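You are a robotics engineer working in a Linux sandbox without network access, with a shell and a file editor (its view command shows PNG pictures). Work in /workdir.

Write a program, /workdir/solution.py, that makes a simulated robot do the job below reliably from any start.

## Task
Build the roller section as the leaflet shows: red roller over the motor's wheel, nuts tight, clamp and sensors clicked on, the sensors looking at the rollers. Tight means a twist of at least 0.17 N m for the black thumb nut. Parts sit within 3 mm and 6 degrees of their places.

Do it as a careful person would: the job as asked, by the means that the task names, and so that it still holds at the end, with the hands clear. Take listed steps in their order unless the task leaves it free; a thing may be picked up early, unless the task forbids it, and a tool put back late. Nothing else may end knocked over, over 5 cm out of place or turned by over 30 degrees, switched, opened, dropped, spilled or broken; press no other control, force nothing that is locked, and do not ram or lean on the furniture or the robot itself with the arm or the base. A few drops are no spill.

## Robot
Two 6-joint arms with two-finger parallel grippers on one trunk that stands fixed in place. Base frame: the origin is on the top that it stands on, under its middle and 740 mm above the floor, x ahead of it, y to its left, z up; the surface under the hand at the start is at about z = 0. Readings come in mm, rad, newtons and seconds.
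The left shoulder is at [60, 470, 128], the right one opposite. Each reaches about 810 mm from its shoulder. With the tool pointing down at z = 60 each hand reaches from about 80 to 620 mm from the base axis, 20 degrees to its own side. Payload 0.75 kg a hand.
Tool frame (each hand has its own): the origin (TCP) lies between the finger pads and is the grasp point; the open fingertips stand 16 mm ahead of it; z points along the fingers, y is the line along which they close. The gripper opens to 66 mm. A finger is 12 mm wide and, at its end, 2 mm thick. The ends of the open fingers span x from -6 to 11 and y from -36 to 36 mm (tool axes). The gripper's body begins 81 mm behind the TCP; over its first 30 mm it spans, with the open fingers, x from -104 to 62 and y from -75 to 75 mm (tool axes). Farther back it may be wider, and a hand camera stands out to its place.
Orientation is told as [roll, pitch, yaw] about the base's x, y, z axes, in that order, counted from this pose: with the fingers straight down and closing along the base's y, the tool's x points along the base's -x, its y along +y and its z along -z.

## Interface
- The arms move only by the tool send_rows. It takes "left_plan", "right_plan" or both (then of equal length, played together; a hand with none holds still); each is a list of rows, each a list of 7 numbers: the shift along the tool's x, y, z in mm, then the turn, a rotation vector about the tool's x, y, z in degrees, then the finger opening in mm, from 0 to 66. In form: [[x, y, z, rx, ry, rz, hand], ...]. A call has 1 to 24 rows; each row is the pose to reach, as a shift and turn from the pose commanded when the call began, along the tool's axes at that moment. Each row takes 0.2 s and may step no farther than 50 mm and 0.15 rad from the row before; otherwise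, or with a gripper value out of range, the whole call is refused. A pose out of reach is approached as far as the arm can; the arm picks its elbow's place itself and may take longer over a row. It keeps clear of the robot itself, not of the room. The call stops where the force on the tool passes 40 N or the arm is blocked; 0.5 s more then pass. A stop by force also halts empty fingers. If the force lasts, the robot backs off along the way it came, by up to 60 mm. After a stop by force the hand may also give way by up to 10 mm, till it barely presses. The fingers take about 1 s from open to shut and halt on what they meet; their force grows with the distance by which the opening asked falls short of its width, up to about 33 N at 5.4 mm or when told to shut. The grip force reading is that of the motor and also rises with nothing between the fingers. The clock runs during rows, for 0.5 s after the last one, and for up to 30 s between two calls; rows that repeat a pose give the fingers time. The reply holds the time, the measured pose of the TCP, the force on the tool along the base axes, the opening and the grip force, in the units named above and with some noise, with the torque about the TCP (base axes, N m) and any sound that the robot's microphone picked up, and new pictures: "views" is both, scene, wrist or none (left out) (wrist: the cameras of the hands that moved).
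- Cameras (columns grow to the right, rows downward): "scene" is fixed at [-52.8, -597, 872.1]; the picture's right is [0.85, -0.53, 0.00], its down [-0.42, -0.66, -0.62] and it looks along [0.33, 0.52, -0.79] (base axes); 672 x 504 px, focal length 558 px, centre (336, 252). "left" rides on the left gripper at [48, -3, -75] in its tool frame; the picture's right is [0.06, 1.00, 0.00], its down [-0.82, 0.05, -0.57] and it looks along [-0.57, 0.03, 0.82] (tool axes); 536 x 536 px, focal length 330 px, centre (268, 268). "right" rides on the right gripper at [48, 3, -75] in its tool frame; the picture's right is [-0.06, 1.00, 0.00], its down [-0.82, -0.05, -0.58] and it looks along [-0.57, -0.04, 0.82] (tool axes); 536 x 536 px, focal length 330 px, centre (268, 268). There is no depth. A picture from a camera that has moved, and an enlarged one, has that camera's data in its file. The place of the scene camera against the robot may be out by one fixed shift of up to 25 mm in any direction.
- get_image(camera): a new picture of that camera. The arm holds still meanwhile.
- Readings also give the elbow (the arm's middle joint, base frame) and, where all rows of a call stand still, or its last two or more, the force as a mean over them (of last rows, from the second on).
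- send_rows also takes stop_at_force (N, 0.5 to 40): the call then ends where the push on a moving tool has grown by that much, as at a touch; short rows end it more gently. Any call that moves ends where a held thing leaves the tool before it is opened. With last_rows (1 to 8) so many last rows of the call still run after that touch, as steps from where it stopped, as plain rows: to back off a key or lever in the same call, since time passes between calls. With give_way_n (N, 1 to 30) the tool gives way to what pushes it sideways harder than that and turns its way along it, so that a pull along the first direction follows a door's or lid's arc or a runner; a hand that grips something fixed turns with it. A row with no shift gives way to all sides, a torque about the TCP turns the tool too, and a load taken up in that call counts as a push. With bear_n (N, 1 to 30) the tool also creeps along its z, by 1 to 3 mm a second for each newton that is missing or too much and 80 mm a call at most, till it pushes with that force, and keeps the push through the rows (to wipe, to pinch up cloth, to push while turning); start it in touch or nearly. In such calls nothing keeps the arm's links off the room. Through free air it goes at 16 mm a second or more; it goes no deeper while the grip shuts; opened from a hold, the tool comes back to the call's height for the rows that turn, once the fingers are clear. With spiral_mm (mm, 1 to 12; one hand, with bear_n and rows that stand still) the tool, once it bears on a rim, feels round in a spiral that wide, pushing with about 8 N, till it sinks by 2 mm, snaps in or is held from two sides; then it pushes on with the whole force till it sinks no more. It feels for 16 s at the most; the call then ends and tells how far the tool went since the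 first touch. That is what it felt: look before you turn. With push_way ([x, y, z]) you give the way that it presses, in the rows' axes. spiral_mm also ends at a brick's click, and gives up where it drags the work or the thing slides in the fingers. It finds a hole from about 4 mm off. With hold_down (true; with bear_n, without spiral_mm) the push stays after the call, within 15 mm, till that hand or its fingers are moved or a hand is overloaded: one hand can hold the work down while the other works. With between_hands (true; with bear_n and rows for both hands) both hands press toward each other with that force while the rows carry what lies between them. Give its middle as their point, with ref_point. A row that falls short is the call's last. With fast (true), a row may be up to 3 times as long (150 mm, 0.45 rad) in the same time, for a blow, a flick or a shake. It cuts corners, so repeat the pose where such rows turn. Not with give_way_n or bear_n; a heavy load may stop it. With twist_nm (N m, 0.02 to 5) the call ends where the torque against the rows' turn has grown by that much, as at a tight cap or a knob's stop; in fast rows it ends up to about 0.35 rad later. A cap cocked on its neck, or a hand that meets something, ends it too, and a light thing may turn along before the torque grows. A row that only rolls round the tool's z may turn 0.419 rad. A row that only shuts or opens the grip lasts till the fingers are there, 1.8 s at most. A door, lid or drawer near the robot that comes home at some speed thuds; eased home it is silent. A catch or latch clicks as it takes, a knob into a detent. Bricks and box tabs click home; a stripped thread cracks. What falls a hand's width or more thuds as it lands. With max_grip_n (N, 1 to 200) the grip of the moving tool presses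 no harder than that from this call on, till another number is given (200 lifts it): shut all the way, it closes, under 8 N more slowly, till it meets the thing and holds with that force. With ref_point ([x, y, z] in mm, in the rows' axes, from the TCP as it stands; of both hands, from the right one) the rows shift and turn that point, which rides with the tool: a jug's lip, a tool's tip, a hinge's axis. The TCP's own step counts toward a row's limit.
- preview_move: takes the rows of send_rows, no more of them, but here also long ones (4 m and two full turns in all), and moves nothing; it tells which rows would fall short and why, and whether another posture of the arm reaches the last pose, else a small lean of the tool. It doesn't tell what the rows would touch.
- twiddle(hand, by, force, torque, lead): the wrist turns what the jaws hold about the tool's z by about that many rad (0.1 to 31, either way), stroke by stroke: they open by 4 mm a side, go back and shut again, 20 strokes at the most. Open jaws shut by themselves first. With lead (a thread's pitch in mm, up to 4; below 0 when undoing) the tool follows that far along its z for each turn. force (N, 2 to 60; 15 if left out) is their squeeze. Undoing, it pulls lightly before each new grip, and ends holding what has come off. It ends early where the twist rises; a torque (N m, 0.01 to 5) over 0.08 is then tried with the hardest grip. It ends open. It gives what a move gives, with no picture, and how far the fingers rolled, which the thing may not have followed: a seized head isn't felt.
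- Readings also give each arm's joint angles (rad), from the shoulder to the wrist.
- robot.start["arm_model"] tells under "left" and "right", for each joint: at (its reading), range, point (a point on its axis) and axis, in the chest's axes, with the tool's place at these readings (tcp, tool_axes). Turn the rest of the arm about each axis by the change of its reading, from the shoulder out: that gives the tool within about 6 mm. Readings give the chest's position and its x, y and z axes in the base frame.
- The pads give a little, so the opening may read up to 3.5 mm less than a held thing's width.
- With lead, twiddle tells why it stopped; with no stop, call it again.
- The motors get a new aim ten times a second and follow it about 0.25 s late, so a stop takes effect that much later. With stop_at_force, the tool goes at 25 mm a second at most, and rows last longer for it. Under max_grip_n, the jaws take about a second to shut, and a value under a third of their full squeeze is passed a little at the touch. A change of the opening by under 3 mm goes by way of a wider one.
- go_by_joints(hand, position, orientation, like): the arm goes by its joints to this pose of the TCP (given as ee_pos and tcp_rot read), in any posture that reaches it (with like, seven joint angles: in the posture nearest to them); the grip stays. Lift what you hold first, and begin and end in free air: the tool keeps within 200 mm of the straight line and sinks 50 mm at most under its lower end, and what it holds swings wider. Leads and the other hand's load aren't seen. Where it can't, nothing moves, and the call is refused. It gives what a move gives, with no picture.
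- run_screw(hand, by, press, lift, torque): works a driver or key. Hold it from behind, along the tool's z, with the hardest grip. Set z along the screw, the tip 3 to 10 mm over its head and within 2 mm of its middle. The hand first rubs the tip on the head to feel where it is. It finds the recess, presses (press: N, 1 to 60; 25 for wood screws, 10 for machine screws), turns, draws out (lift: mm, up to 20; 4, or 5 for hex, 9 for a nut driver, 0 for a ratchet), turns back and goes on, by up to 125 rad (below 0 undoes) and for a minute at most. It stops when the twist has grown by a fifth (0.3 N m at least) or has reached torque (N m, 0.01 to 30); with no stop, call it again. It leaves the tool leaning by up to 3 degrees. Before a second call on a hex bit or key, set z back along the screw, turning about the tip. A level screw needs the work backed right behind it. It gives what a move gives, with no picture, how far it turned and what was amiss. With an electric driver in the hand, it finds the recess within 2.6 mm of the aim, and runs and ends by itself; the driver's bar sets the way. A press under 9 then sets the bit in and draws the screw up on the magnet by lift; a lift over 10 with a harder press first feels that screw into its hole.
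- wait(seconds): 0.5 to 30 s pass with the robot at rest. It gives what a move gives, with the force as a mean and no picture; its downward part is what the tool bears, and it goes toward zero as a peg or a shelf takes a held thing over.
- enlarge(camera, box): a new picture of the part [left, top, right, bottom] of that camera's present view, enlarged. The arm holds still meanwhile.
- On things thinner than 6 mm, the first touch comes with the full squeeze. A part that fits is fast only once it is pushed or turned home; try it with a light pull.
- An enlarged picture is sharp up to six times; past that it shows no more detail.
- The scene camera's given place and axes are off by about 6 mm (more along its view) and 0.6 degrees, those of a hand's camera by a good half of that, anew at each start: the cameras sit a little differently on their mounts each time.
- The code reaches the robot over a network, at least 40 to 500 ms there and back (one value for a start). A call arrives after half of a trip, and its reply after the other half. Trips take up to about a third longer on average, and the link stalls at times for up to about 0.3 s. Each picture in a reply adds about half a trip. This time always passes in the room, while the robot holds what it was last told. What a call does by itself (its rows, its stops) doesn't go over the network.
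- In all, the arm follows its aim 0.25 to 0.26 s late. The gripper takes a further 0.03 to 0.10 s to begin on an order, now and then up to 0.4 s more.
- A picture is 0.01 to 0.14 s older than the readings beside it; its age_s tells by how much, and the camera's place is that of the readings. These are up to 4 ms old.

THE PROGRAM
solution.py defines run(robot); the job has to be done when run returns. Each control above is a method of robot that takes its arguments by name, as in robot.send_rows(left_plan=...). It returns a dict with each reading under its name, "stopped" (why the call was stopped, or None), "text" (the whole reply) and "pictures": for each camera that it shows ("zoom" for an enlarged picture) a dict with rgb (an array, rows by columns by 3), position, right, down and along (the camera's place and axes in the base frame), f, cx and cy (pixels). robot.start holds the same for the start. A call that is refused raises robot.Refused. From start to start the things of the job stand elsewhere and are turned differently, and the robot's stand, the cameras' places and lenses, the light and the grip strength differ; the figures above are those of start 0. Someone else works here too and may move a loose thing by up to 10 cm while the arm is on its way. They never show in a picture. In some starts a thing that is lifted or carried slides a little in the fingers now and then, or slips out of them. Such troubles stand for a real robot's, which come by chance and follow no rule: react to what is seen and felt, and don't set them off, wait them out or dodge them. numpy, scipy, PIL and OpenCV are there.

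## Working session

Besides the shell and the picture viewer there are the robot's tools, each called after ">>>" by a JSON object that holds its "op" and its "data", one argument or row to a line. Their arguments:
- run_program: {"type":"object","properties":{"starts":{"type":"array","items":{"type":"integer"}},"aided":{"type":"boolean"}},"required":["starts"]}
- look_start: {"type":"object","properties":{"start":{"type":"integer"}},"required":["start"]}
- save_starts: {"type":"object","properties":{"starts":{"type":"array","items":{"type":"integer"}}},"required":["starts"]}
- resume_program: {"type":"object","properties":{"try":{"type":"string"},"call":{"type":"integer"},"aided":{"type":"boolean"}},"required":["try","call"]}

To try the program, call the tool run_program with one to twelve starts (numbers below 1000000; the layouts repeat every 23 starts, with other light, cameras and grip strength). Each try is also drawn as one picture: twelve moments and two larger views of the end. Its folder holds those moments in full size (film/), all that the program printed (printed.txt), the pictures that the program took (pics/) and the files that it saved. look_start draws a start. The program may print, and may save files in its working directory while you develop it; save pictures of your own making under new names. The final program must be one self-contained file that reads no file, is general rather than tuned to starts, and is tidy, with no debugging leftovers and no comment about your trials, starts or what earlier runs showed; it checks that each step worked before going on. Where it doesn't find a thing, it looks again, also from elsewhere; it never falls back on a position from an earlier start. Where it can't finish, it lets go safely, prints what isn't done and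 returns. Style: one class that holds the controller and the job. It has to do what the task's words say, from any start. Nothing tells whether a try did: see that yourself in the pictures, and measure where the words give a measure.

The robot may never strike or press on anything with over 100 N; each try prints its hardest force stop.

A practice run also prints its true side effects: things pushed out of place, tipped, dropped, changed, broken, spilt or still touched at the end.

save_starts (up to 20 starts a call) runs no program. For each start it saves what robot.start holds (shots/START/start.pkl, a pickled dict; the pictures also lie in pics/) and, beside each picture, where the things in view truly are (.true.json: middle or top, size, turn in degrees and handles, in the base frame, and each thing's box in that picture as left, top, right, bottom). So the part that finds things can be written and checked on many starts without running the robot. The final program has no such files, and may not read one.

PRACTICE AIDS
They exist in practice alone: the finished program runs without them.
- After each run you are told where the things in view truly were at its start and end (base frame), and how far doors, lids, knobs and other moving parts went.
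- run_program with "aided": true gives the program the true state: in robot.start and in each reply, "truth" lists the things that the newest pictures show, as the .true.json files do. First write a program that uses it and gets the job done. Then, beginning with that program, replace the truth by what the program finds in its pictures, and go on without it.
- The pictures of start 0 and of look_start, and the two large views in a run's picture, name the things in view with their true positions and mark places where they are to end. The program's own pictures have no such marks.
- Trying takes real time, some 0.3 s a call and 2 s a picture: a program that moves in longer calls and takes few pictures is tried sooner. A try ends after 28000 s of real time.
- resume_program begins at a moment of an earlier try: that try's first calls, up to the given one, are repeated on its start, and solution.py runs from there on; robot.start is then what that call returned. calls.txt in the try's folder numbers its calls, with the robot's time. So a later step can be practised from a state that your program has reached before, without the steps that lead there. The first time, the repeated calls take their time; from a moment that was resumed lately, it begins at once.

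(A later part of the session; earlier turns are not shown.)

```bash
cd /workdir/src; cat c4_job.py
```

```text
    # ------------------------------------------------------------ choosing a way
    def obstacles(self, near, but, radius=160):
        """The solids that a hand at this point has to keep off."""
        placed = [(node.kind.model, self.where(node)) for node in self.things() if node is not but]
        placed = [(model, T) for model, T in placed if length(T[:2, 3] - near[:2]) < radius + 200]
        solids = [moved(s, T) for model, T in placed for s in model.solids] + self.keep_off()
        return [s for s in solids if length(np.clip(near, s.corners.min(0), s.corners.max(0))[:2] - near[:2]) < radius]

    def strain(self, arm, T, kind):
        """How awkward it is for an arm to have the tool at this pose and above it, and its joint readings there."""
        tilt = np.degrees(np.arccos(np.clip(-T[2, 2], -1, 1)))
        high = raised(T, max(45, 75 + np.ptp(kind.model.corners[:, 2]) - T[2, 3]))
        if tilt > 37 or length(put(high, (0, 0, -200)) - arm.chain.point[SHOULDER]) > 640:
            return np.inf, None
        q = self.reaches(arm, T)
        above = None if q is None else self.reaches(arm, high, 0.4)
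        if above is None or kind is KINDS["nut"] and abs(q[ROLL]) > arm.chain.limits[ROLL, 1] - 0.6 * STROKE:
            return np.inf, None
        gaps = self.wall_gap(arm, 0.6 * q + 0.4 * above), clearance(self.keep_off(), put(high, hand_points(WIDE))).min()
        failed = [between(T, F) for side, F in self.mishaps if side == arm.side]
        failed = sum(4 * np.exp(-(length(off[3:]) / 0.3) ** 2) for off in failed if length(off[:2]) < 45)
        return tilt / 20 + 0.2 * q[ROLL] ** 2 + 8 * max(0, 1.25 - q[ELBOW]) ** 2 + sum(map(cramp, gaps)) + failed, q

    def effort(self, arm, T, kind, width, obstacles, asides=(0,)):
        """The strain of a pose together with its lack of room, for the best of these shifts of the open fingers."""
        (strain, q), options = self.strain(arm, T, kind), [(np.inf, 0)]
        for aside in asides if strain < np.inf else ():
            room = clearance(obstacles, put(T, hand_points(width + PLAY) + (0, aside, 0))).min()
            foot = self.foot_gap(arm, q, width + PLAY, aside)
            options.append((strain + cramp(1.6 * room) + cramp(foot) + abs(aside) / 3, aside))
            if min(room, foot) > 3:
                break
        return min(options)

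    def takes(self, parts, spare=False):
        """The ways to grip these loose parts, with their usual grasps or with their spare ones."""
        found = []
        for part in parts:
            kind, obstacles, efforts = part.kind, self.obstacles(part.T[:3, 3], part), {}
            for arm, grasp, turn in itertools.product(self.arms, kind.spares if spare else kind.grasps, kind.turns):
                T = part.T @ turn @ grasp.T
                if abs((turn @ grasp.T)[2, 1]) > 0.01:
                    continue
                key = (arm.side, grasp.width, *T.round(2).ravel())
                if key not in efforts:
                    efforts[key] = self.effort(arm, T, kind, grasp.width, obstacles, kind.asides)
                cost, aside = efforts[key]
                if cost < np.inf:
                    found.append(Bag(cost=cost + spare, arm=arm, part=part, turn=turn, grasp=grasp, aside=aside))
        return found

    def best_way(self, takes, seat):
        """Of these ways to grip, the best one for taking the part on to a seat, or None."""
        efforts, best = {}, None
        obstacles = takes and self.obstacles(seat[:3, 3], takes[0].part)
        for take in sorted(takes, key=lambda take: take.cost):
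            if best and take.cost > best.cost:
                break
            key, grasp = (take.arm.side, id(take.grasp)), take.grasp
            if key not in efforts:
                efforts[key] = self.effort(take.arm, seat @ grasp.T, take.part.kind, grasp.width, obstacles)[0]
            if take.cost + efforts[key] < (best.cost if best else np.inf):
                best = Bag(**vars(take) | dict(cost=take.cost + efforts[key], spot=None))
        return best

    def free_spots(self, part):
        """For each place in front of the plate, the roomiest first: the poses in which a part can lie there."""
        kind, size = part.kind, length(part.kind.model.corners[:, :2]).max()
        obstacles = self.obstacles(np.array([165.0, 0, 0]), part, 300)
        places = np.array([(x, y, 8.0) for y in (0, 30, -30, 60, -60) for x in (165, 135, 195)])
        for x, y, _ in places[np.argsort(-np.minimum(35, clearance(obstacles, places) - size), kind="stable")]:
            spots = [flat(x, y, kind.rests[-1], yaw) for yaw in range(-90, -90 + kind.period, 30)]
            yield [T for T in spots if clearance(obstacles, put(T, kind.model.rows[::10, :3])).min() > 10]

    def relays(self, takes, seat):
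        """Ways to put a part down in front of the plate, where a hand can take it on to its seat."""
        found = []
        for spots in self.free_spots(takes[0].part):
            for spot in spots:
                way = self.best_way(takes, spot)
                onward = way and self.best_way(self.takes([Bag(kind=way.part.kind, T=spot)]), seat)
                if onward:
                    way.cost, way.spot = way.cost + onward.cost + 4, spot
                    found.append(way)
            if found:
                break
        return found

    def choose(self, parts, seat):
        takes = self.takes(parts)
        if all(take.cost > 3.5 for take in takes):
            takes += self.takes(parts, spare=True)
        ways = [way for way in [self.best_way(takes, seat)] if way]
        if takes and (not ways or ways[0].cost > 8):
            ways += self.relays(takes, seat)
        if not ways:
            for part in parts:
                part.known = False
            raise RuntimeError(f"the {parts[0].name} is out of reach")
        return min(ways, key=lambda way: way.cost)

    # ------------------------------------------------------------ handling parts
    def pick(self, way):
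        """Grips a loose part and lifts it a little. False if it no longer lies where it was seen."""
        arm, part, grasp = way.arm, way.part, way.grasp
        kind, seen = part.kind, part.T @ way.turn
        self.lay(part, seen)
        goal = lambda height: raised(self.where(part) @ grasp.T @ pose((0, way.aside, 0)), height)
        top = put(seen, kind.model.corners)[:, 2].max() - put(goal(0), FINGERTIP)[2]
        narrow = min(WIDE, grasp.width + PLAY)
        arm.opening = WIDE if self.foot_gap(arm, self.joints_for(arm, goal(0)), WIDE) > 10 else narrow
        self.travel(arm, goal(top + 35))
        picture = self.look(arm)
        if kind.period == 360:
            self.face(arm, picture, part)
        self.review(arm, picture)
        part.known = part.known and self.observe(arm, picture, part, 0.44)
        if not part.known or (np.abs(between(seen, part.T)) > (20, 20, 20, 0.3, 0.3, 0.3)).any():
            return False
        arm.opening = narrow
        for height in (top + 5, 0):
            self.move(arm, goal(height), pace=15)
            if not self.observe(arm, self.look(arm), part, 0.35):
                self.move(arm, goal(top + 35), pace=15)
                return False
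        self.servo(arm, goal(0), tolerance=0.7)
        arm.held, arm.grasp = part, grasp
        if not (part.astray or self.over_plate(part.T)):
            part.homes.append(part.T)
        self.set_fingers(arm, 0)
        if not self.grips(arm):
            raise RuntimeError(f"the {part.name} isn't gripped as it should be")
        tool = self.where(arm.tool)
        part.T = pose(tool[:3, 1] * (tool[:3, 1] @ (tool - part.T)[:3, 3])) @ part.T
        self.loosen(part, level_spread(part.T, (1.2, 1.2, 0.1), (0.3, 0.3, 2)))
        self.observe(arm, self.look(arm), part, 0.4)
        self.attach(part, arm.tool)
        part.astray = False
        self.loosen(part, self.in_fingers(part, GRIP))
        for T in self.way_out(arm, self.where(part)):
            self.move(arm, T, pace=10)
        return True

    def way_out(self, arm, T):
        """Tool poses that draw the held part, lying at T, out from under the edge of the arm's foot."""
        tool = T @ inv(arm.held.T)
        near = length(put(T, arm.held.kind.model.corners)[:, :2] - arm.foot[:2]).min()
        along = unit(tool[:3, 0] * (1, 1, 0))
        out = along * np.sign(along @ (tool[:3, 3] - arm.foot)) * min(30, 145 - near)
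        return [raised(tool, 8), pose(out) @ raised(tool, 9)] if near < 140 else []

    def grips(self, arm):
        return arm.opening == 0 and -4.5 < arm.width - arm.grasp.width < 2.5

    @staticmethod
    def in_fingers(part, cov):
        """A covariance that is told in the tool's axes, in those of the held part."""
        carry = adjoint(inv(part.T))
        return carry @ cov @ carry.T

    def track(self, arm, picture):
        """Measures how the held part sits in the fingers; a long slide takes more than one round."""
        slip = self.in_fingers(arm.held, SLIP)
        return any(self.follow(arm, picture, arm.held, slip) > least for least in (0.6, 0.5, 0.38))

    def see_plate(self, arm, picture, guides=()):
        if not any([self.observe(arm, picture, node) for node in (self.plate, *guides)]):
            self.plate.astray = True
            raise RuntimeError("the plate can't be made out")

    def sight(self, arm, guides):
        """Looks at the held part and at what it goes onto."""
        picture = self.look(arm)
        self.see_plate(arm, picture, guides)
        if not self.track(arm, picture):
            raise RuntimeError(f"the {arm.held.name} can't be made out in the fingers")

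    def seat_pose(self, kind, seat, guides):
        """Where a seat is in the base frame, given how the frames that carry it have come to sit."""
        pegs = put(seat, kind.pegs)
        if guides:
            nearest = [min(guides, key=lambda frame: abs(frame.seat[1, 3] - peg[1])) for peg in pegs]
            shifts = np.array([put(frame.T @ inv(frame.seat), peg) - peg for frame, peg in zip(nearest, pegs)])
            span = pegs[1] - pegs[0]
            yaw = np.degrees(np.cross(span, shifts[1] - shifts[0])[2] / (span @ span))
            seat = seat @ flat(*shifts.mean(0)[:2], 0, yaw)
        return self.where(self.plate) @ seat

    def insert(self, arm, seat, guides):
        """Lines the held part up over its seat and dips it, here and there if need be, till it goes in."""
        part, kind = arm.held, arm.held.kind
        aside = 4 * np.sign(seat[1, 3]) * ("frame" in part.name)
        goal = lambda height, y=0.0: self.seat_pose(kind, seat, guides) @ pose((0, y, height)) @ inv(part.T)
        heights = lambda: put(inv(self.seat_pose(kind, seat, guides)) @ self.where(part), kind.pegs)[:, 2]
        self.travel(arm, goal(kind.rim + 26, aside))
        self.sight(arm, guides)
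        if self.has_slid(arm):
            raise RuntimeError(f"the {part.name} has slid too far in the fingers")
        self.move(arm, goal(kind.rim + GAP + 2, aside), pace=12)
        for nudge in NUDGES:
            for _ in range(2):
                for _ in range(4):
                    if heights().min() < kind.rim + 1.5:
                        self.dip(arm, heights().min() - kind.rim - GAP - 0.5)
                self.sight(arm, guides)
                target = flat(*goal(0)[:2, :2] @ nudge) @ goal(kind.rim)
                far = length(between(self.where(arm.tool), target)[:2]) > 2
                self.servo(arm, target, put(part.T, kind.pegs), 0.35, GAP)
                if not far:
                    break
            for _ in range(2):
                if heights().mean() > kind.rim - 3:
                    self.dip(arm, heights().mean() - kind.rim + 4.5)
            self.touched(arm)
            self.sight(arm, guides)
            if heights().max() < kind.rim - 1.7:
                if part.name == "nut" or self.push_home(arm, goal(0), guides, heights):
                    return
                self.move(arm, goal(kind.rim + GAP + 1), pace=5, free=False)
            self.touched(arm)
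        raise RuntimeError(f"the {part.name} doesn't go onto its seat")

    def has_slid(self, arm):
        """Whether the held part sits so far off its grasp that it had better be gripped anew."""
        off = six(inv(arm.held.T @ arm.grasp.T))
        return length(off[:3]) > 6 or length(off[3:]) > np.radians(5 if arm.held.name == "nut" else 12)

    def touched(self, arm):
        """A touch may have bent the arm and shifted the held part a little."""
        self.loosen(arm.tool, SLACK / 4)
        self.loosen(arm.held, self.in_fingers(arm.held, SLIP / 400))

    def push_home(self, arm, goal, guides, heights):
        """Lowers a part that has entered its seat and presses it. True if it is down, or has clicked if it can."""
        self.clicked = False
        self.move(arm, goal, pace=5, free=False)
        for force in (18, 28) if arm.held.kind.click else (6,):
            self.press(arm, force)
            if self.clicked:
                break
        self.touched(arm)
        self.sight(arm, guides)
        return self.clicked if arm.held.kind.click else heights().max() < min(2.2, 0.3 * arm.held.kind.rim)

    def stroke(self, arm, steps):
        """Turns the gripped nut on, but stops after the step in which it resists. Returns the twist that it took.

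        Fingers that slip far round a tight nut would walk off it and drag the plate along.
        """
        for angle in np.diff(np.r_[0, np.linspace(0.23, STROKE, steps)]):
            twist = self.roll(arm, angle, 2)
            if twist > TIGHT:
                self.roll(arm, 0)
                break
        return twist

    def tighten(self, arm, nut):
        """Runs a nut down its stud, stroke by stroke as the frame leaves room, till it keeps taking the twist.

        Friction can feel like tightness, so an early resistance has to last longer.
        """
        hold = nut.seat @ flat(0, 0, 0.5, np.degrees(STROKE / 2)) @ arm.grasp.T
        arm.opening, twists = arm.grasp.width + 8, []
        self.travel(arm, raised(self.where(self.plate) @ hold, 30))
        self.see_plate(arm, self.look(arm))
        start = self.where(self.plate) @ hold
        while len(twists) < 45:
            for _ in range(2):
                if length(between(start, self.where(arm.tool))[:3] * (1, 1, 0.7)) > 1.3:
                    self.move(arm, start, pace=15)
            self.set_fingers(arm, 0)
            if not self.grips(arm):
                if not twists:
                    self.lose(nut)
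                raise RuntimeError("the fingers don't get hold of the nut")
            late = nut.strokes > 19
            twists.append(self.stroke(arm, 7 if late or twists and twists[-1] > TIGHT else 2))
            nut.strokes += 1
            if min(([0] + twists)[-3 if late else -6:]) > TIGHT:
                return self.release(arm)
            self.set_fingers(arm, arm.grasp.width + 8)
            self.roll(arm, between(start, self.where(arm.tool))[5])
        raise RuntimeError("the nut doesn't get tight")

    def release(self, arm):
        """Opens the fingers and lifts them clear of the part."""
        arm.held = None
        self.set_fingers(arm, min(WIDE, arm.grasp.width + PLAY - 2))
        self.move(arm, raised(self.where(arm.tool), 30), pace=10)

    def set_down(self, arm, spot):
        """Puts the held part on the table."""
        part = arm.held
        goal = lambda height: raised(spot, height) @ inv(part.T)
        self.travel(arm, raised((self.way_out(arm, spot) or [goal(9)])[-1], 16))
        self.track(arm, self.look(arm))
        self.move(arm, *self.way_out(arm, spot)[::-1], goal(-1), pace=5, free=False)
        self.lay(part, flat(*self.where(part)[:2, 3], spot[2, 3], yaw_of(self.where(part))))
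        self.release(arm)

    def lose(self, part, seen=False):
        """A part isn't where it should be; if it wasn't seen either, it has to be looked for."""
        self.attach(part, None)
        part.seat, part.astray, part.known = None, True, seen

    def inspect(self, arm, part):
        """Checks that a part sits in its place, if in doubt from more sides."""
        corners = part.kind.model.corners * ((0, 0, 1) if part.name == "nut" else 1)
        levers = length(np.cross(part.kind.model.corners[:, None], np.eye(3))).max(0)
        play = spread(0.6, np.degrees(0.5 / levers) + (0, 0, 10 * (part.name == "nut")))
        at, yaw = put(self.plate.T, part.seat[:3, 3]), yaw_of(self.where(arm.tool) @ pose(turn=TOOL_DOWN))
        arm.opening = WIDE
        self.move(arm, raised(self.where(arm.tool), 25))
        for swing in (90, 60, 120) if part.name == "motor" else (None, 45, -45):
            if swing is None or self.view(arm, at, 190, wrap(yaw + swing, 180)):
                picture = self.look(arm)
                self.observe(arm, picture, self.plate)
                self.restart(part, self.plate, part.seat, play)
                seen = self.follow(arm, picture, part, 25 * play) > 0.5
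                if seen and np.abs(put(part.T, corners) - put(part.seat, corners)).max() < 2.2:
                    return
        if part.name != "nut" or not seen:
            self.lose(part, seen)
        raise RuntimeError(f"the {part.name} doesn't sit right")

    def fetch(self, name, seat):
        """Gets a part of this kind into a hand that can take it to the seat, if need be by way of the table."""
        for _ in range(8):
            self.seek(name)
            way = self.choose([part for part in self.loose(name) if self.over_plate(part.T)] or self.loose(name), seat)
            if self.pick(way):
                if way.spot is None:
                    return way.arm
                self.set_down(way.arm, way.spot)
        raise RuntimeError(f"the {name} can't be picked up")

    def place(self, name, seat, guides):
        """Puts a part of this kind on its seat and lets go of it."""
        arm = self.fetch(name, self.seat_pose(KINDS[name], seat, guides))
        part = arm.held
        self.insert(arm, seat, guides)
        self.attach(part, self.plate)
        part.seat, part.arm, part.strokes, arm.held = seat, arm, 0, None
        if name == "nut":
            self.press(arm, 4)
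            self.roll(arm, STROKE / 2, 2)
        self.release(arm)
        if part.kind.click and not self.clicked:
            self.lose(part, True)
            raise RuntimeError(f"the {name} has come loose")
        return part

    def mount(self, name, seat, carriers):
        """One step of the leaflet, or what is left of it after a failure."""
        if self.plate.astray:
            self.find_plate()
        part = next((part for part in self.parts if part.seat is seat), None)
        part = part or self.place(name, seat, [part for part in self.parts if part.name in carriers])
        if name == "nut":
            self.tighten(part.arm, part)
        self.inspect(part.arm, part)
        self.mishaps = []

    def recover(self):
        """After a failure: notes the pose, and puts down what a hand still holds or notes where it has lost it."""
        self.loosen(self.plate, spread((3, 3, 0), (0, 0, 0.7)))
        for arm in self.arms:
            part = arm.held
            slipped = part and part.parent is arm.tool and (not self.grips(arm) or self.has_slid(arm))
            if part and not (self.grips(arm) and part.parent is arm.tool):
                self.lose(part)
                arm.held = None
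            if arm.opening == 0 and not arm.held:
                self.release(arm)
            if not arm.parked:
                self.mishaps += [] if slipped else [(arm.side, self.where(arm.tool))]
                self.start_afresh(arm, 25)
            if arm.held:
                spots = [T for spots in itertools.islice(self.free_spots(part), 4) for T in spots] + part.homes
                self.set_down(arm, min(spots, key=lambda T: self.effort(
                    arm, T @ inv(part.T), part.kind, arm.grasp.width, self.obstacles(T[:3, 3], part))))

    def attempt(self, action, *arguments):
        """Tries something until it works, tidying up after each failure."""
        for count in range(TRIES):
            try:
                if count:
                    self.recover()
                return action(*arguments)
            except (RuntimeError, np.linalg.LinAlgError, self.robot.Refused) as trouble:
                if count == TRIES - 1:
                    raise RuntimeError(trouble) from None

    def prepare(self):
        for arm in self.arms:
            self.see_fingers(arm, as_picture(self.robot.start["pictures"][arm.side]))
            self.jump(arm, self.joints_for(arm, raised(self.where(arm.tool), 5)))

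    def withdraw(self):
        for arm in self.arms:
            self.park(arm)

    def build(self):
        try:
            self.prepare()
            self.attempt(self.find_plate)
            for arm in self.arms:
                self.attempt(self.calibrate, arm)
            self.attempt(self.survey)
            for name, seat, carriers in STEPS:
                self.attempt(self.mount, name, seat, carriers)
                self.done += 1
            print("The roller section is built.")
        except RuntimeError as trouble:
            print(f"Stopped, as {trouble}. Not mounted:", ", ".join(name for name, _, _ in STEPS[self.done:]))
            with contextlib.suppress(RuntimeError):
                self.attempt(self.recover)
        with contextlib.suppress(RuntimeError):
            self.attempt(self.withdraw)


def run(robot):
    RollerSection(robot).build()
```

```bash
cd /workdir; ls runs/024_start93 runs/024_start93/pics | head -50; grep -n "==== \|!!\|pick " runs/024_start93/dev.txt | tail -50; cat dev/tools.py dev/v.py dev/cut.py dev/t82.py
```

```text
runs/024_start93:
calls.txt
dev.txt
film.png
log.pkl
printed.txt
solution.py
state_0.pkl
state_1.pkl
state_2.pkl
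state_3.pkl
state_4.pkl
state_5.pkl
state_6.pkl
state_7.pkl
92:==== step 0 motor call 63
95:#63 t=195 cpu=37 pick right motor cost 6.01 [140.32 -258.16 25.00 | 0.00 0.00 62.08] w 24 at [ 144.07 -251.09    0.  ] aside 0 RELAY
110:#78 t=234 cpu=39 pick left motor cost 1.95 [165.68 -14.95 25.00 | -0.00 -0.00 -90.10] w 24 at [165.71  -0.95   0.  ] aside 0 
147:==== step 1 clamp call 107
149:#107 t=297 cpu=45 pick right clamp cost 3.33 [330.10 -437.45 35.59 | 7.83 -14.70 55.74] w 44 at [ 330.95 -436.19    0.  ] aside 0 
190:==== step 2 green frame call 136
192:#136 t=360 cpu=49 pick right green frame cost 2.26 [469.96 -182.80 57.59 | 12.68 -12.49 90.24] w 8 at [ 469.94 -181.27    0.  ] aside 0 
233:==== step 3 pink frame call 177
235:#177 t=439 cpu=54 pick left pink frame cost 0.41 [477.30 219.10 56.00 | -0.00 -0.00 -91.20] w 8 at [477.36 222.1    0.  ] aside 0 
275:==== step 4 nut call 219
277:#219 t=522 cpu=60 pick right nut cost 0.85 [408.01 -276.95 24.00 | 0.00 0.00 43.29] w 24 at [ 407.65 -277.29   -0.  ] aside 0 
378:==== step 5 nut call 410
380:#410 t=836 cpu=66 pick right nut cost 0.91 [343.85 -371.27 23.95 | 0.02 -0.01 -5.27] w 24 at [ 343.35 -371.22   -0.05] aside 0 
487:==== step 6 nut call 603
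490:#603 t=1154 cpu=72 pick right nut cost 5.05 [389.91 -371.84 23.97 | 0.01 -0.04 16.52] w 24 at [ 389.45 -371.98   -0.03] aside 0 RELAY
503:#618 t=1191 cpu=74 pick left nut cost 0.98 [165.33 -0.05 24.00 | -0.00 -0.00 -90.06] w 24 at [165.33   0.45   0.  ] aside 0 
511:#626 t=1214 cpu=77 pick right nut cost 5.19 [330.80 -304.54 23.97 | 0.05 0.16 2.07] w 24 at [ 330.23 -304.53   -0.03] aside 0 RELAY
525:#641 t=1253 cpu=80 pick left nut cost 0.98 [164.72 -1.03 24.00 | -0.00 -0.00 -90.16] w 24 at [164.72  -0.53   0.  ] aside 0 
627:==== step 7 nut call 832
629:  !! fetch: the nut is out of reach
630:  !!! mount RuntimeError the nut is out of reach
633:==== again 7 nut call 834
713:  !! fetch: the nut is out of reach
714:  !!! mount RuntimeError the nut is out of reach
717:==== again 7 nut call 858
798:  !! fetch: the nut is out of reach
799:  !!! mount RuntimeError the nut is out of reach
802:==== again 7 nut call 881
882:  !! fetch: the nut is out of reach
883:  !!! mount RuntimeError the nut is out of reach
886:==== again 7 nut call 905
971:  !! fetch: the nut is out of reach
972:  !!! mount RuntimeError the nut is out of reach
975:==== again 7 nut call 929
1060:  !! fetch: the nut is out of reach
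1061:  !!! mount RuntimeError the nut is out of reach
1064:==== again 7 nut call 953
1150:  !! fetch: the nut is out of reach
1151:  !!! mount RuntimeError the nut is out of reach
import os; os.environ['OMP_NUM_THREADS']='1'; os.environ['OPENBLAS_NUM_THREADS']='1'
from sol import *
import pickle,time,glob,json,sys
from PIL import Image, ImageDraw
np.set_printoptions(suppress=True,linewidth=200,precision=2)
def overlay(pic,items,others=(),scale=1,rot=True,text=None):
    im=Image.fromarray(np.clip(pic.soft,0,255).astype(np.uint8)).resize(tuple(int(x) for x in pic.size*scale),Image.BICUBIC); d=ImageDraw.Draw(im)
    for k,(m,T) in enumerate(items):
        e=visible_edges(pic,m,T,list(others)+[it for j,it in enumerate(items) if j!=k],gap=4)
        for u,v in e.uv*scale: d.rectangle([u-.5,v-.5,u+.5,v+.5],fill=[(255,255,0),(0,255,255),(255,128,0)][k%3])
    if rot: im=im.rotate(180)
    if text: ImageDraw.Draw(im).text((3,3),text,fill=(255,255,255))
    return im
def mont(ims,cols,out='/tmp/a.png',size=None):
    if size: ims=[i.resize((size,int(size*i.height/i.width)),Image.LANCZOS) for i in ims]
    w=max(i.width for i in ims);h=max(i.height for i in ims)
    M=Image.new('RGB',(cols*w,h*((len(ims)+cols-1)//cols)))
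    for k,im in enumerate(ims): M.paste(im,((k%cols)*w,(k//cols)*h))
    M.save(out)
def readT(r,h): return pose(r[h+'_ee_pos'],Rotation.from_euler('xyz',r[h+'_tcp_rot']).as_matrix()@TOOL_DOWN)
def start(s): return pickle.load(open(f'/workdir/shots/{s}/start.pkl','rb'))

class Run:
    def __init__(s, name):
        s.dir='/workdir/runs/'+name; s.log=pickle.load(open(s.dir+'/log.pkl','rb'))
        files=sorted(f for f in glob.glob(s.dir+'/pics/*.png') if not os.path.basename(f).startswith('000')); files.sort(key=lambda f:int(os.path.basename(f).split('_')[0]))
        s.raw={r['n']:r for r in s.log['raw']}
        s.files=dict(zip(sorted(s.raw),files)); s.meas=s.log['meas']
        if len(files)!=len(s.raw): print('mismatch',len(files),len(s.raw))
    def pic(s,n):
        r=dict(s.raw[n]); r['rgb']=np.array(Image.open(s.files[n]).convert('RGB')); p=as_picture(r); p.rgb=r['rgb']; return p
    def im(s,n,rot=True):
        im=Image.open(s.files[n]).convert('RGB'); im=im.rotate(180) if rot else im
        ImageDraw.Draw(im).text((3,3),str(n),fill=(255,255,0)); return im
NAMES={'gear motor':'motor','pink side frame':'pink frame','green side frame':'green frame','red drive roller':'red roller','steel roller':'steel roller','guide rail':'rail','end stop':'stop','motor clamp':'clamp','black thumb nut':'nut','end sensor':'sensor'}
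def truth(s):
    T={}
    for f in glob.glob(f'/workdir/shots/{s%23}/pics/*.true.json'):
        for t in json.load(open(f))['things']: T[(t['name'],tuple(t['centre']))]=t
    out=[]
    for t in T.values():
        if t['name'] not in NAMES: continue
        n=NAMES[t['name']]; k=KINDS[n]; c=k.model.corners; mid=(c.min(0)+c.max(0))/2
        out.append((n,flat(t['centre'][0],t['centre'][1],k.rests[0],t['yaw'])@pose((-mid[0],-mid[1],0))))
    return out
def show(r,n,names=None,scale=1,last=True):
    """overlay of accepted (or last) fits in picture n"""
    p=r.pic(n); ms={}
    for m in r.meas:
        if m['n'][0]==n and m['name']!='fingers' and (names is None or m['name'] in names):
            key=(m['name'],tuple((m['guess'][:3,3]/20).round()))
            if m['taken'] or key not in ms or not ms[key]['taken']: ms[key]=m
    ms=list(ms.values())
    if not ms: return r.im(n)
    items=[((PLATE if m['name']=='plate' else KINDS[m['name']]).model,m['T']) for m in ms]
    m=ms[0]; view=inv(m['camera'])
    oth=[(fingers(round(m['width']*2)/2),inv(m['mount']))]+[(KINDS[a].model,view@T) for a,T,mo,me in m['things'] if not any(length((view@T)[:3,3]-x['guess'][:3,3])<12 for x in ms)]
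    return overlay(p,items,oth,scale,text=str(n)+' '+' '.join('%s %.2f'%(m['name'],m['support']) for m in ms))

COLS=[(230,50,50),(40,170,40),(50,80,240),(230,160,0),(170,50,200),(0,180,180),(0,0,0),(130,130,130)]
def plot(series,title='',size=(780,230),ylim=None,dots=False):
    im=Image.new('RGB',size,'white'); d=ImageDraw.Draw(im); W,H=size
    X=np.concatenate([np.asarray(x,float) for x,y in series]); Y=np.concatenate([np.asarray(y,float) for x,y in series])
    x0,x1=X.min(),X.max()+1e-9; y0,y1=ylim or (Y.min(),Y.max()+1e-9)
    fx=lambda x:35+(np.asarray(x)-x0)/(x1-x0)*(W-45); fy=lambda y:H-14-(np.asarray(y)-y0)/(y1-y0)*(H-28)
    for v in np.linspace(y0,y1,5): d.line([35,fy(v),W-10,fy(v)],fill=(215,215,215)); d.text((2,fy(v)-5),'%.3g'%v,fill=0)
    for v in np.linspace(x0,x1,6): d.text((fx(v)-12,H-12),'%.4g'%v,fill=0)
    for k,(x,y) in enumerate(series):
        P=list(zip(fx(x),fy(y)))
        if dots:
            for u,v in P: d.ellipse([u-1,v-1,u+1,v+1],fill=COLS[k%8])
        else: d.line(P,fill=COLS[k%8])
    d.text((40,1),title,fill=0); return im
"""v.py RUN cols scale n n ... [box=l,t,r,b] [raw] [names=a,b]"""
from tools import *
r=Run(sys.argv[1]); cols=int(sys.argv[2]); sc=float(sys.argv[3])
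opt=dict(a.split('=') for a in sys.argv[4:] if '=' in a); ims=[]
for a in sys.argv[4:]:
    if '=' in a: continue
    raw=a.endswith('r'); n=int(a.rstrip('r')); n=min(r.files,key=lambda k:abs(k-n))
    if raw: im=Image.open(r.files[n]).convert('RGB').rotate(180).resize((int(536*sc),)*2,Image.BICUBIC)
    else: im=show(r,n,opt['names'].split(',') if 'names' in opt else None,max(1,int(sc))).resize((int(536*sc),)*2,Image.BICUBIC)
    if 'box' in opt: im=im.crop([int(float(x)*sc) for x in opt['box'].split(',')])
    if 'gain' in opt: im=im.point(lambda v:int(255*(v/255)**float(opt['gain'])))
    ImageDraw.Draw(im).text((3,13),str(n),fill=(255,255,0)); ims.append(im)
mont(ims,cols)
"""cut.py RUN step [from] [count]: the log of one step, short"""
import sys,re
t=open('/workdir/runs/%s/dev.txt'%sys.argv[1]).read()
p=[p for p in re.split(r'==== step ',t)[1:] if p.split()[0]==sys.argv[2]][0].split('\n')
p=[re.sub(r' sd \[.*?\]| t=\d+ cpu=\d+','',l)[:int(sys.argv[5]) if len(sys.argv)>5 else 170] for l in p]
a=int(sys.argv[3]) if len(sys.argv)>3 else 0; n=int(sys.argv[4]) if len(sys.argv)>4 else 60
print('\n'.join('%d %s'%(k+a,l) for k,l in enumerate(p[a:a+n])))
from tools import *
def load(run,k):
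    job=RollerSection.__new__(RollerSection); vars(job).update(pickle.load(open(f'/workdir/runs/{run}/state_{k}.pkl','rb')))
    for p in job.parts: p.kind=KINDS[p.name]
    job.plate.kind=PLATE; job.plate.astray=False; job.middle=job.plate.T[1,3]
    return job
def tell(job,w):
    T=w.part.T@w.turn@w.grasp.T; q=job.reaches(w.arm,T)
    print(w.part.name,w.arm.side[0],'cost %.1f'%w.cost,w.part.T[:2,3].round(),'grip',w.grasp.T[:3,3].round(),'rot',np.degrees(between(pose(turn=TOOL_DOWN),T)[3:]).round(),'aside',w.aside,'foot %.0f'%job.foot_gap(w.arm,q,w.grasp.width+PLAY,w.aside),'wall %.0f'%job.wall_gap(w.arm,q),'RELAY'*(w.spot is not None))
if __name__=='__main__':
  for run in ('021_start63','021_start68'):
    job=load(run,12); name,seat,car=STEPS[12]; p=job.loose(name)[0]; T0=p.T
    for d in (0,5,10,15,20):
        p.T=pose(unit((job.arms[0].foot-T0[:3,3])*(1,1,0))*d)@T0; t=time.time()
        try: tell(job,job.choose([p],job.plate.T@seat))
        except RuntimeError as e: print(d,e)ls: cannot access 'runs/024_start93/pics': No such file or directory
```

```bash
cd /workdir; tail -32 runs/024_start93/dev.txt | cut -c1-200; cat runs/024_start93/printed.txt | tail -20
```

```text
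#972 t=2003 cpu=195 search   320
   pic [974] r plate sup 0.84 n 104 move [0.49 -0.23 -0.53 | -0.08 -0.03 -0.03] sd [0.18 0.21 0.34 | 0.11 0.09 0.07] 
   pic [974] r nut sup 0.80 n 16 move [1.03 -1.05 0.03 | 0.00 0.02 0.91] sd [0.18 0.18 0.64 | 0.22 0.23 2.95] 
  !! fetch: the nut is out of reach
  !!! mount RuntimeError the nut is out of reach
#974 t=2010 cpu=196 recover
#974 t=2010 cpu=196 start_afresh right 25
#976 t=2015 cpu=196 withdraw
left errors [-0.02  0.11 -0.1  -0.05  0.34  3.68] [ 0.12  0.12  0.02  0.03  0.06 -0.01] [-0.02 -0.01 -0.03  0.02] mount [0.69 0.15 2.78 | -0.44 0.03 -0.09] drag [[-0.7, 0.3, -0.9, 0.7, 0.3, -0.6], [-0
right errors [-0.35  0.29  0.04  1.04  0.37 -0.9 ] [-0.03  0.34  0.07  0.09  0.02  0.05] [-0.03 -0.06 -0.16  0.06] mount [-1.14 0.81 5.60 | 0.20 -0.09 0.30] drag [[-1.0, 0.8, 2.8, 0.1, -0.2, -1.1], [-
plate [304.25 40.78 15.94 | 0.02 -0.01 -90.12]
pink frame True [269.84 40.28 16.03 | 0.13 0.00 -90.28] mounted [0.57 0.59 0.10 | 0.06 0.08 -0.16]
green frame True [338.46 40.45 15.50 | -0.08 0.14 -90.01] mounted [0.26 -0.79 -0.45 | -0.16 0.03 0.11]
rail True [365.93 -217.81 -0.00 | 0.00 0.00 3.95] 
rail True [246.74 266.10 -0.00 | 0.00 0.00 170.70] 
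stop True [616.45 409.01 -0.00 | 0.00 0.00 82.02] 
stop True [613.69 -298.21 -0.00 | 0.00 0.00 98.96] 
red roller True [326.06 456.09 15.00 | 0.00 0.00 103.56] 
clamp True [304.26 85.05 15.92 | -0.02 0.48 -89.75] mounted [-0.07 -0.08 -0.03 | -0.35 0.29 0.36]
sensor True [285.49 -328.70 -0.15 | -0.08 -0.14 -81.70] 
sensor True [259.85 -271.17 -0.00 | 0.00 0.00 -76.27] 
motor True [305.08 116.23 15.65 | 0.19 -0.48 -89.98] mounted [0.55 0.68 -0.30 | 0.40 -0.19 0.14]
steel roller True [228.78 432.27 15.00 | 0.00 0.00 103.68] 
steel roller True [217.53 481.83 15.00 | 0.00 0.00 103.28] 
steel roller True [239.76 383.47 15.00 | 0.00 0.00 103.45] 
steel roller True [337.83 407.45 15.00 | 0.00 0.00 103.43] 
steel roller True [314.37 504.26 15.00 | 0.00 0.00 103.56] 
nut True [268.52 -119.25 21.86 | 0.58 2.48 -91.92] mounted [0.10 -0.40 0.45 | -1.23 1.93 -1.81]
nut False [67.52 4.72 -0.00 | 0.00 0.00 15.91] 
nut True [339.72 200.43 22.43 | -0.35 -3.14 -84.63] mounted [0.28 0.15 0.96 | 1.78 -2.25 5.46]
nut True [338.76 -119.48 21.91 | 2.43 1.79 -84.91] mounted [0.18 -0.16 0.47 | 0.39 2.72 5.19]
calls 977 t 2019.6 cpu 196.479109077
[7 the nut is out of reach]
[7 the nut is out of reach]
[7 the nut is out of reach]
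[7 the nut is out of reach]
[7 the nut is out of reach]
[7 the nut is out of reach]
[7 the nut is out of reach]
Stopped, as the nut is out of reach. Not mounted: nut, steel roller, steel roller, steel roller, steel roller, steel roller, red roller, rail, rail, stop, stop, sensor, sensor
```

View /workdir/runs/024_start93/film.png

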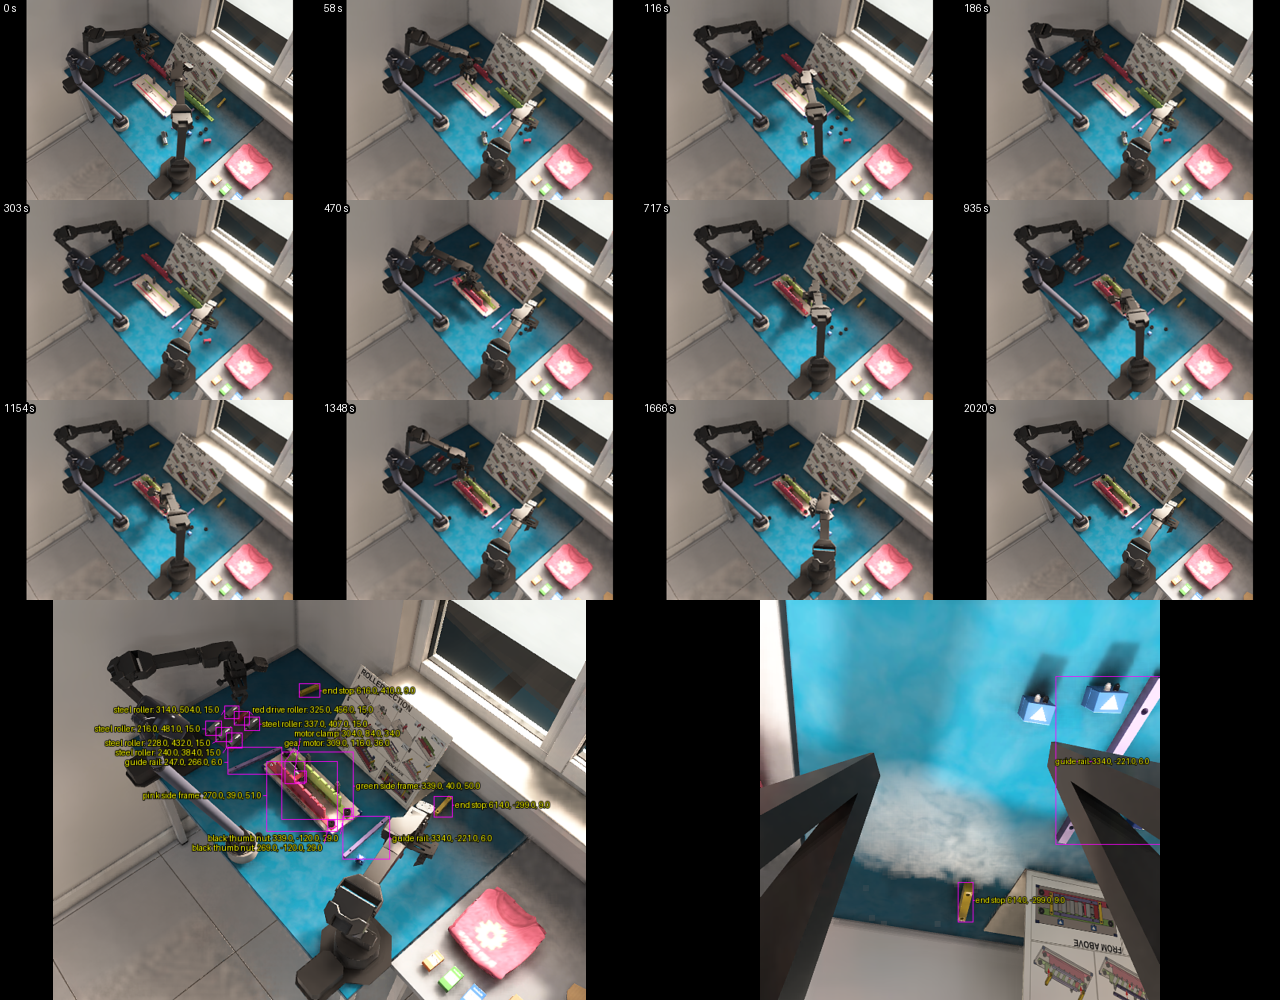

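```bash
cd /workdir; sed -n 487,530p runs/024_start93/dev.txt | cut -c1-170; ls runs/024_start94 runs/024_start86; ls pics | head; df -h /workdir | tail -1
```

```text
==== step 6 nut call 603
#603 t=1154 cpu=71 fetch nut 
#603 t=1154 cpu=71 relays  
#603 t=1154 cpu=72 pick right nut cost 5.05 [389.91 -371.84 23.97 | 0.01 -0.04 16.52] w 24 at [ 389.45 -371.98   -0.03] aside 0 RELAY
   pic [606] r nut sup 0.91 n 51 move [-0.52 -0.20 0.23 | -0.02 0.02 0.38] sd [0.20 0.07 0.55 | 0.24 0.24 1.29] 
   pic [606] r nut sup 0.89 n 51 move [0.03 -0.00 0.09 | -0.02 -0.00 -0.09] sd [0.18 0.06 0.47 | 0.23 0.23 0.93] 
   pic [608] r nut sup 0.93 n 60 move [0.17 0.24 0.15 | -0.02 0.18 0.26] sd [0.19 0.06 0.39 | 0.22 0.21 0.77] 
   pic [610] r nut sup 0.93 n 59 move [0.08 0.06 0.14 | 0.02 0.15 -0.16] sd [0.18 0.06 0.33 | 0.21 0.20 0.69] 
   #610 servo 0 calls from [0.16 -0.05 -0.42 | 0.08 -0.05 -0.38] to [0.16 -0.05 -0.42 | 0.08 -0.05 -0.38]
   #611 fingers 0 -> 23.6 28.5
   pic [612] r nut sup 0.94 n 47 move [-0.23 0.07 0.10 | 0.09 0.36 -0.46] sd [0.17 0.08 0.28 | 0.31 0.28 1.25] 
   picked True
#612 t=1174 cpu=73 set_down right 
   pic [615] r nut sup 0.68 n 47 move [0.17 0.00 0.35 | 0.29 1.10 -0.25] sd [0.21 0.11 0.33 | 0.53 0.46 1.00] 
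   pic [615] r nut sup 0.69 n 47 move [0.70 -0.02 1.43 | 0.24 1.10 -0.01] sd [0.33 0.12 0.56 | 0.60 0.55 1.24] wide
#616 t=1187 cpu=74 release right
#618 t=1191 cpu=74 pick left nut cost 0.98 [165.33 -0.05 24.00 | -0.00 -0.00 -90.06] w 24 at [165.33   0.45   0.  ] aside 0 
   pic [623] l nut sup 0.11 n 53 move [-6.83 2.83 0.26 | 0.02 0.02 -3.38] sd [0.25 0.20 0.67 | 0.26 0.26 2.88] 
   picked False
#623 t=1206 cpu=75 search   320
   pic [626] l plate sup 0.80 n 94 move [0.66 -0.70 -0.11 | -0.11 0.09 -0.24] sd [0.20 0.24 0.38 | 0.11 0.09 0.07] 
   pic [626] l nut sup 0.84 n 21 move [0.04 0.36 -0.02 | 0.01 0.01 1.12] sd [0.16 0.16 0.68 | 0.22 0.23 3.14] 
#626 t=1214 cpu=76 search   210
#626 t=1214 cpu=77 relays  
#626 t=1214 cpu=77 pick right nut cost 5.19 [330.80 -304.54 23.97 | 0.05 0.16 2.07] w 24 at [ 330.23 -304.53   -0.03] aside 0 RELAY
   pic [629] r sensor sup 0.72 n 96 move [0.96 -0.64 -0.20 | 0.05 -0.22 0.35] sd [0.12 0.13 0.41 | 0.26 0.19 0.34] 
   pic [629] r nut sup 0.88 n 51 move [-0.34 -0.29 0.13 | -0.01 -0.09 -0.35] sd [0.17 0.07 0.45 | 0.24 0.24 1.31] 
   pic [629] r nut sup 0.88 n 51 move [0.05 -0.00 0.09 | -0.01 -0.08 -0.03] sd [0.15 0.06 0.40 | 0.23 0.22 0.94] 
   pic [631] r nut sup 0.88 n 60 move [0.22 0.09 0.24 | -0.01 -0.02 0.09] sd [0.18 0.06 0.37 | 0.22 0.21 0.82] 
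   pic [633] r nut sup 0.91 n 59 move [0.10 0.09 0.34 | -0.05 -0.01 -0.11] sd [0.17 0.06 0.32 | 0.21 0.20 0.73] 
   #633 servo 0 calls from [-0.34 -0.18 -0.14 | -0.01 -0.06 -0.04] to [-0.34 -0.18 -0.14 | -0.01 -0.06 -0.04]
   #634 fingers 0 -> 23.6 27.8
   pic [635] r nut sup 0.92 n 47 move [-0.16 -0.06 0.10 | -0.05 -0.02 -0.08] sd [0.17 0.08 0.28 | 0.31 0.28 1.26] 
   picked True
#635 t=1236 cpu=79 set_down right 
   pic [638] r nut sup 0.70 n 47 move [-0.14 0.07 0.29 | -0.13 1.48 -0.37] sd [0.20 0.11 0.33 | 0.53 0.48 1.02] 
   pic [638] r nut sup 0.67 n 47 move [0.22 0.12 1.19 | 0.43 2.12 -0.62] sd [0.32 0.12 0.56 | 0.61 0.55 1.23] wide
#639 t=1248 cpu=79 release right
#641 t=1253 cpu=80 pick left nut cost 0.98 [164.72 -1.03 24.00 | -0.00 -0.00 -90.16] w 24 at [164.72  -0.53   0.  ] aside 0 
   pic [646] l nut sup 0.80 n 34 move [0.42 0.57 -0.03 | 0.03 0.10 4.51] sd [0.47 0.09 0.63 | 0.24 0.24 1.65] 
   pic [646] l nut sup 0.74 n 52 move [-0.80 0.71 0.19 | -0.06 -0.09 -0.71] sd [0.20 0.08 0.55 | 0.24 0.24 1.38] 
   pic [646] l nut sup 0.74 n 52 move [-0.02 -0.01 0.11 | -0.06 -0.07 -0.06] sd [0.18 0.06 0.48 | 0.24 0.23 0.99] 
   pic [648] l nut sup 0.67 n 60 move [-0.31 0.01 0.44 | -0.00 -0.17 0.11] sd [0.20 0.06 0.41 | 0.23 0.22 0.80] 
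   pic [650] l nut sup 0.57 n 59 move [-0.09 -0.10 0.39 | -0.00 -0.11 -0.03] sd [0.18 0.06 0.35 | 0.22 0.21 0.72] 
runs/024_start86:
calls.txt
dev.txt
film.png
log.pkl
printed.txt
solution.py
state_0.pkl
state_1.pkl
state_2.pkl
state_3.pkl
state_4.pkl
state_5.pkl
state_6.pkl
state_7.pkl

runs/024_start94:
calls.txt
dev.txt
film.png
log.pkl
printed.txt
solution.py
state_0.pkl
state_1.pkl
state_2.pkl
state_3.pkl
/dev/vda        252G  7.0G   75G   9% /
```

```bash
cd /workdir/dev; cat t61.py; timeout 500 python t61.py 2>&1 | tail -40
```

```text
from tools import *
import re
for d in sorted(glob.glob('/workdir/runs/0[12]*')):
    if len(sys.argv)>1 and not d.split('/')[-1].startswith(sys.argv[1]): continue
    try: L=pickle.load(open(d+'/log.pkl','rb'))
    except Exception as e: continue
    C=L.get('calls',[]); t=open(d+'/dev.txt').read()
    for i,(n,name,k,rep) in enumerate(C):
        if 'left the tool' in str(rep.get('stopped')) or 'thud' in str(rep.get('heard')):
            side='left' if 'left_plan' in k else 'right'
            before=t.split('#%d send_rows'%n)[0]; what=re.findall(r'pick \w+ ([a-z ]+) cost[^\n]*at (\[[^\]]*\])',before)
            print(d.split('/')[-1],n,what[-1:] ,'from',C[i-1][3][side+'_ee_pos'],'at',rep[side+'_ee_pos'],rep.get('heard'),str(rep['stopped'])[:18])
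011_start1 110 [] from [110.5, -189.8, 24.8] at [124.4, -125.7, 64.2] None stopped in row 9 (
020_start26 98 [('motor', '[165.09   1.24   0.  ]')] from [166.4, -7.9, 27.1] at [254.2, 64.8, 69.4] None stopped in row 10 
020_start32 748 [('motor', '[164.16  -2.51   0.94]')] from [157.0, -16.8, 33.0] at [223.4, 44.9, 78.3] None stopped in row 10 
020_start32 1959 [('steel roller', '[221.89 456.7   15.55]')] from [245.2, 440.9, 35.3] at [255.9, 434.3, 121.5] None stopped in row 8 (
020_start39 946 [('steel roller', '[301.96 376.07  15.47]')] from [308.6, 375.8, 25.7] at [311.6, 298.3, 124.4] thud stopped in row 11 
020_start39 1054 [('steel roller', '[198.13 419.21  15.05]')] from [237.9, 426.3, 33.6] at [244.8, 426.4, 123.7] None stopped in row 8 (
021_start67 576 [('pink frame', '[484.62 230.98   0.  ]')] from [481.4, 233.9, 56.2] at [474.5, 231.2, 158.6] None stopped in row 8 (
022_start70 799 [('nut', '[347.6  195.22  27.49]')] from [333.6, 198.6, 73.4] at [338.8, 202.0, 74.7] None stopped in row 1 (
022_start77 1103 [('steel roller', '[170.5  341.58  15.  ]')] from [186.4, 337.0, 33.1] at [204.6, 316.9, 113.8] None stopped in row 9 (
022_start79 1026 [('nut', '[166.03   0.99   0.  ]')] from [263.1, 196.2, 49.5] at [271.9, 206.5, 49.5] None stopped in row 5 (
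022_start79 1036 [('nut', '[166.03   0.99   0.  ]')] from [262.1, 195.6, 49.3] at [270.8, 206.4, 49.1] None stopped in row 5 (
022_start79 1070 [('nut', '[166.03   0.99   0.  ]')] from [261.3, 195.1, 50.0] at [270.6, 205.3, 49.8] None stopped in row 5 (
022_start79 1080 [('nut', '[166.03   0.99   0.  ]')] from [261.5, 194.0, 50.4] at [269.8, 204.8, 50.1] None stopped in row 5 (
022_start84 878 [('nut', '[164.     2.04   0.  ]')] from [342.5, 203.9, 47.6] at [353.5, 213.7, 47.8] None stopped in row 5 (
022_start86 442 [('pink frame', '[473.72 190.2    0.  ]')] from [472.9, 180.9, 55.8] at [459.9, 169.9, 158.8] None stopped in row 8 (
022_start87 986 [('nut', '[165.53  -0.43   0.  ]')] from [276.9, 208.2, 46.8] at [286.3, 220.2, 46.8] None stopped in row 5 (
022_start87 1095 [('nut', '[277.72 196.8   27.35]')] from [276.2, 212.4, 78.5] at [276.5, 210.9, 103.7] None stopped in row 7 (
022_start88 824 [('nut', '[343.14 197.77  27.73]')] from [345.1, 200.2, 49.4] at [339.0, 203.0, 100.5] None stopped in row 8 (
024_start70 1256 [('steel roller', '[241.06 383.6   15.  ]')] from [242.9, 384.5, 24.4] at [245.4, 381.3, 117.4] None stopped in row 8 (
024_start86 1321 [('nut', '[ 401.82 -373.07    0.07]')] from [400.5, -377.1, 25.5] at [220.7, -85.3, 122.6] None stopped in row 20 
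024_start94 221 [('pink frame', '[486.05 212.75   0.  ]')] from [489.0, 209.6, 57.7] at [473.0, 199.0, 160.9] None stopped in row 8 (
```

```bash
cd /workdir; grep -l "left the\|leaves\|slipped\|thud" runs/*/dev.txt | tr '\n' ' '; grep -h "thud\|slipped\|left the" runs/02*/dev.txt | cut -c1-260 | head -30
```

```text
runs/011_start1/dev.txt runs/020_start26/dev.txt runs/020_start32/dev.txt runs/020_start39/dev.txt runs/021_start67/dev.txt runs/022_start70/dev.txt runs/022_start77/dev.txt runs/022_start79/dev.txt runs/022_start84/dev.txt runs/022_start86/dev.txt runs/022_start87/dev.txt runs/022_start88/dev.txt runs/024_start70/dev.txt runs/024_start86/dev.txt runs/024_start94/dev.txt    #98 send_rows: stopped in row 10 (left hand): the held thing left the tool; the commanded pose is now the measured one stopped in row 10 (left hand): the held thing left the tool; the commanded pose is now the measured one
  !! insert: the left arm didn't get there: stopped in row 10 (left hand): the held thing left the tool; the commanded pose is now the measured one
  !!! mount RuntimeError the left arm didn't get there: stopped in row 10 (left hand): the held thing left the tool; the commanded pose is now the measured one
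   #748 send_rows: stopped in row 10 (left hand): the held thing left the tool; the commanded pose is now the measured one stopped in row 10 (left hand): the held thing left the tool; the commanded pose is now the measured one
  !! insert: the left arm didn't get there: stopped in row 10 (left hand): the held thing left the tool; the commanded pose is now the measured one
  !!! mount RuntimeError the left arm didn't get there: stopped in row 10 (left hand): the held thing left the tool; the commanded pose is now the measured one
   #1959 send_rows: stopped in row 8 (left hand): the held thing left the tool; the commanded pose is now the measured one stopped in row 8 (left hand): the held thing left the tool; the commanded pose is now the measured one
  !! insert: the left arm didn't get there: stopped in row 8 (left hand): the held thing left the tool; the commanded pose is now the measured one
  !!! mount RuntimeError the left arm didn't get there: stopped in row 8 (left hand): the held thing left the tool; the commanded pose is now the measured one
   #946 send_rows: stopped in row 11 (left hand): the held thing left the tool; the commanded pose is now the measured one heard: thud / stopped in row 11 (left hand): the held thing left the tool; the commanded pose is now the measured one
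  !! insert: the left arm didn't get there: stopped in row 11 (left hand): the held thing left the tool; the commanded pose is now the measured one
  !!! mount RuntimeError the left arm didn't get there: stopped in row 11 (left hand): the held thing left the tool; the commanded pose is now the measured one
   #1054 send_rows: stopped in row 8 (left hand): the held thing left the tool; the commanded pose is now the measured one stopped in row 8 (left hand): the held thing left the tool; the commanded pose is now the measured one
  !! insert: the left arm didn't get there: stopped in row 8 (left hand): the held thing left the tool; the commanded pose is now the measured one
  !!! mount RuntimeError the left arm didn't get there: stopped in row 8 (left hand): the held thing left the tool; the commanded pose is now the measured one
   #576 send_rows: stopped in row 8 (left hand): the held thing left the tool; the commanded pose is now the measured one stopped in row 8 (left hand): the held thing left the tool; the commanded pose is now the measured one
  !! insert: the left arm didn't get there: stopped in row 8 (left hand): the held thing left the tool; the commanded pose is now the measured one
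  !!! mount RuntimeError the left arm didn't get there: stopped in row 8 (left hand): the held thing left the tool; the commanded pose is now the measured one
   #799 send_rows: stopped in row 1 (left hand): the held thing left the tool; the commanded pose is now the measured one stopped in row 1 (left hand): the held thing left the tool; the commanded pose is now the measured one
  !! insert: the left arm didn't get there: stopped in row 1 (left hand): the held thing left the tool; the commanded pose is now the measured one
  !!! mount RuntimeError the left arm didn't get there: stopped in row 1 (left hand): the held thing left the tool; the commanded pose is now the measured one
   #1103 send_rows: stopped in row 9 (left hand): the held thing left the tool; the commanded pose is now the measured one stopped in row 9 (left hand): the held thing left the tool; the commanded pose is now the measured one
  !! insert: the left arm didn't get there: stopped in row 9 (left hand): the held thing left the tool; the commanded pose is now the measured one
  !!! mount RuntimeError the left arm didn't get there: stopped in row 9 (left hand): the held thing left the tool; the commanded pose is now the measured one
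   #1026 send_rows: stopped in row 5 (left hand): the held thing left the tool; the commanded pose is now the measured one stopped in row 5 (left hand): the held thing left the tool; the commanded pose is now the measured one
  !! tighten: the left arm didn't get there: stopped in row 5 (left hand): the held thing left the tool; the commanded pose is now the measured one
  !!! mount RuntimeError the left arm didn't get there: stopped in row 5 (left hand): the held thing left the tool; the commanded pose is now the measured one
   #1036 send_rows: stopped in row 5 (left hand): the held thing left the tool; the commanded pose is now the measured one stopped in row 5 (left hand): the held thing left the tool; the commanded pose is now the measured one
  !! tighten: the left arm didn't get there: stopped in row 5 (left hand): the held thing left the tool; the commanded pose is now the measured one
  !!! mount RuntimeError the left arm didn't get there: stopped in row 5 (left hand): the held thing left the tool; the commanded pose is now the measured one
```

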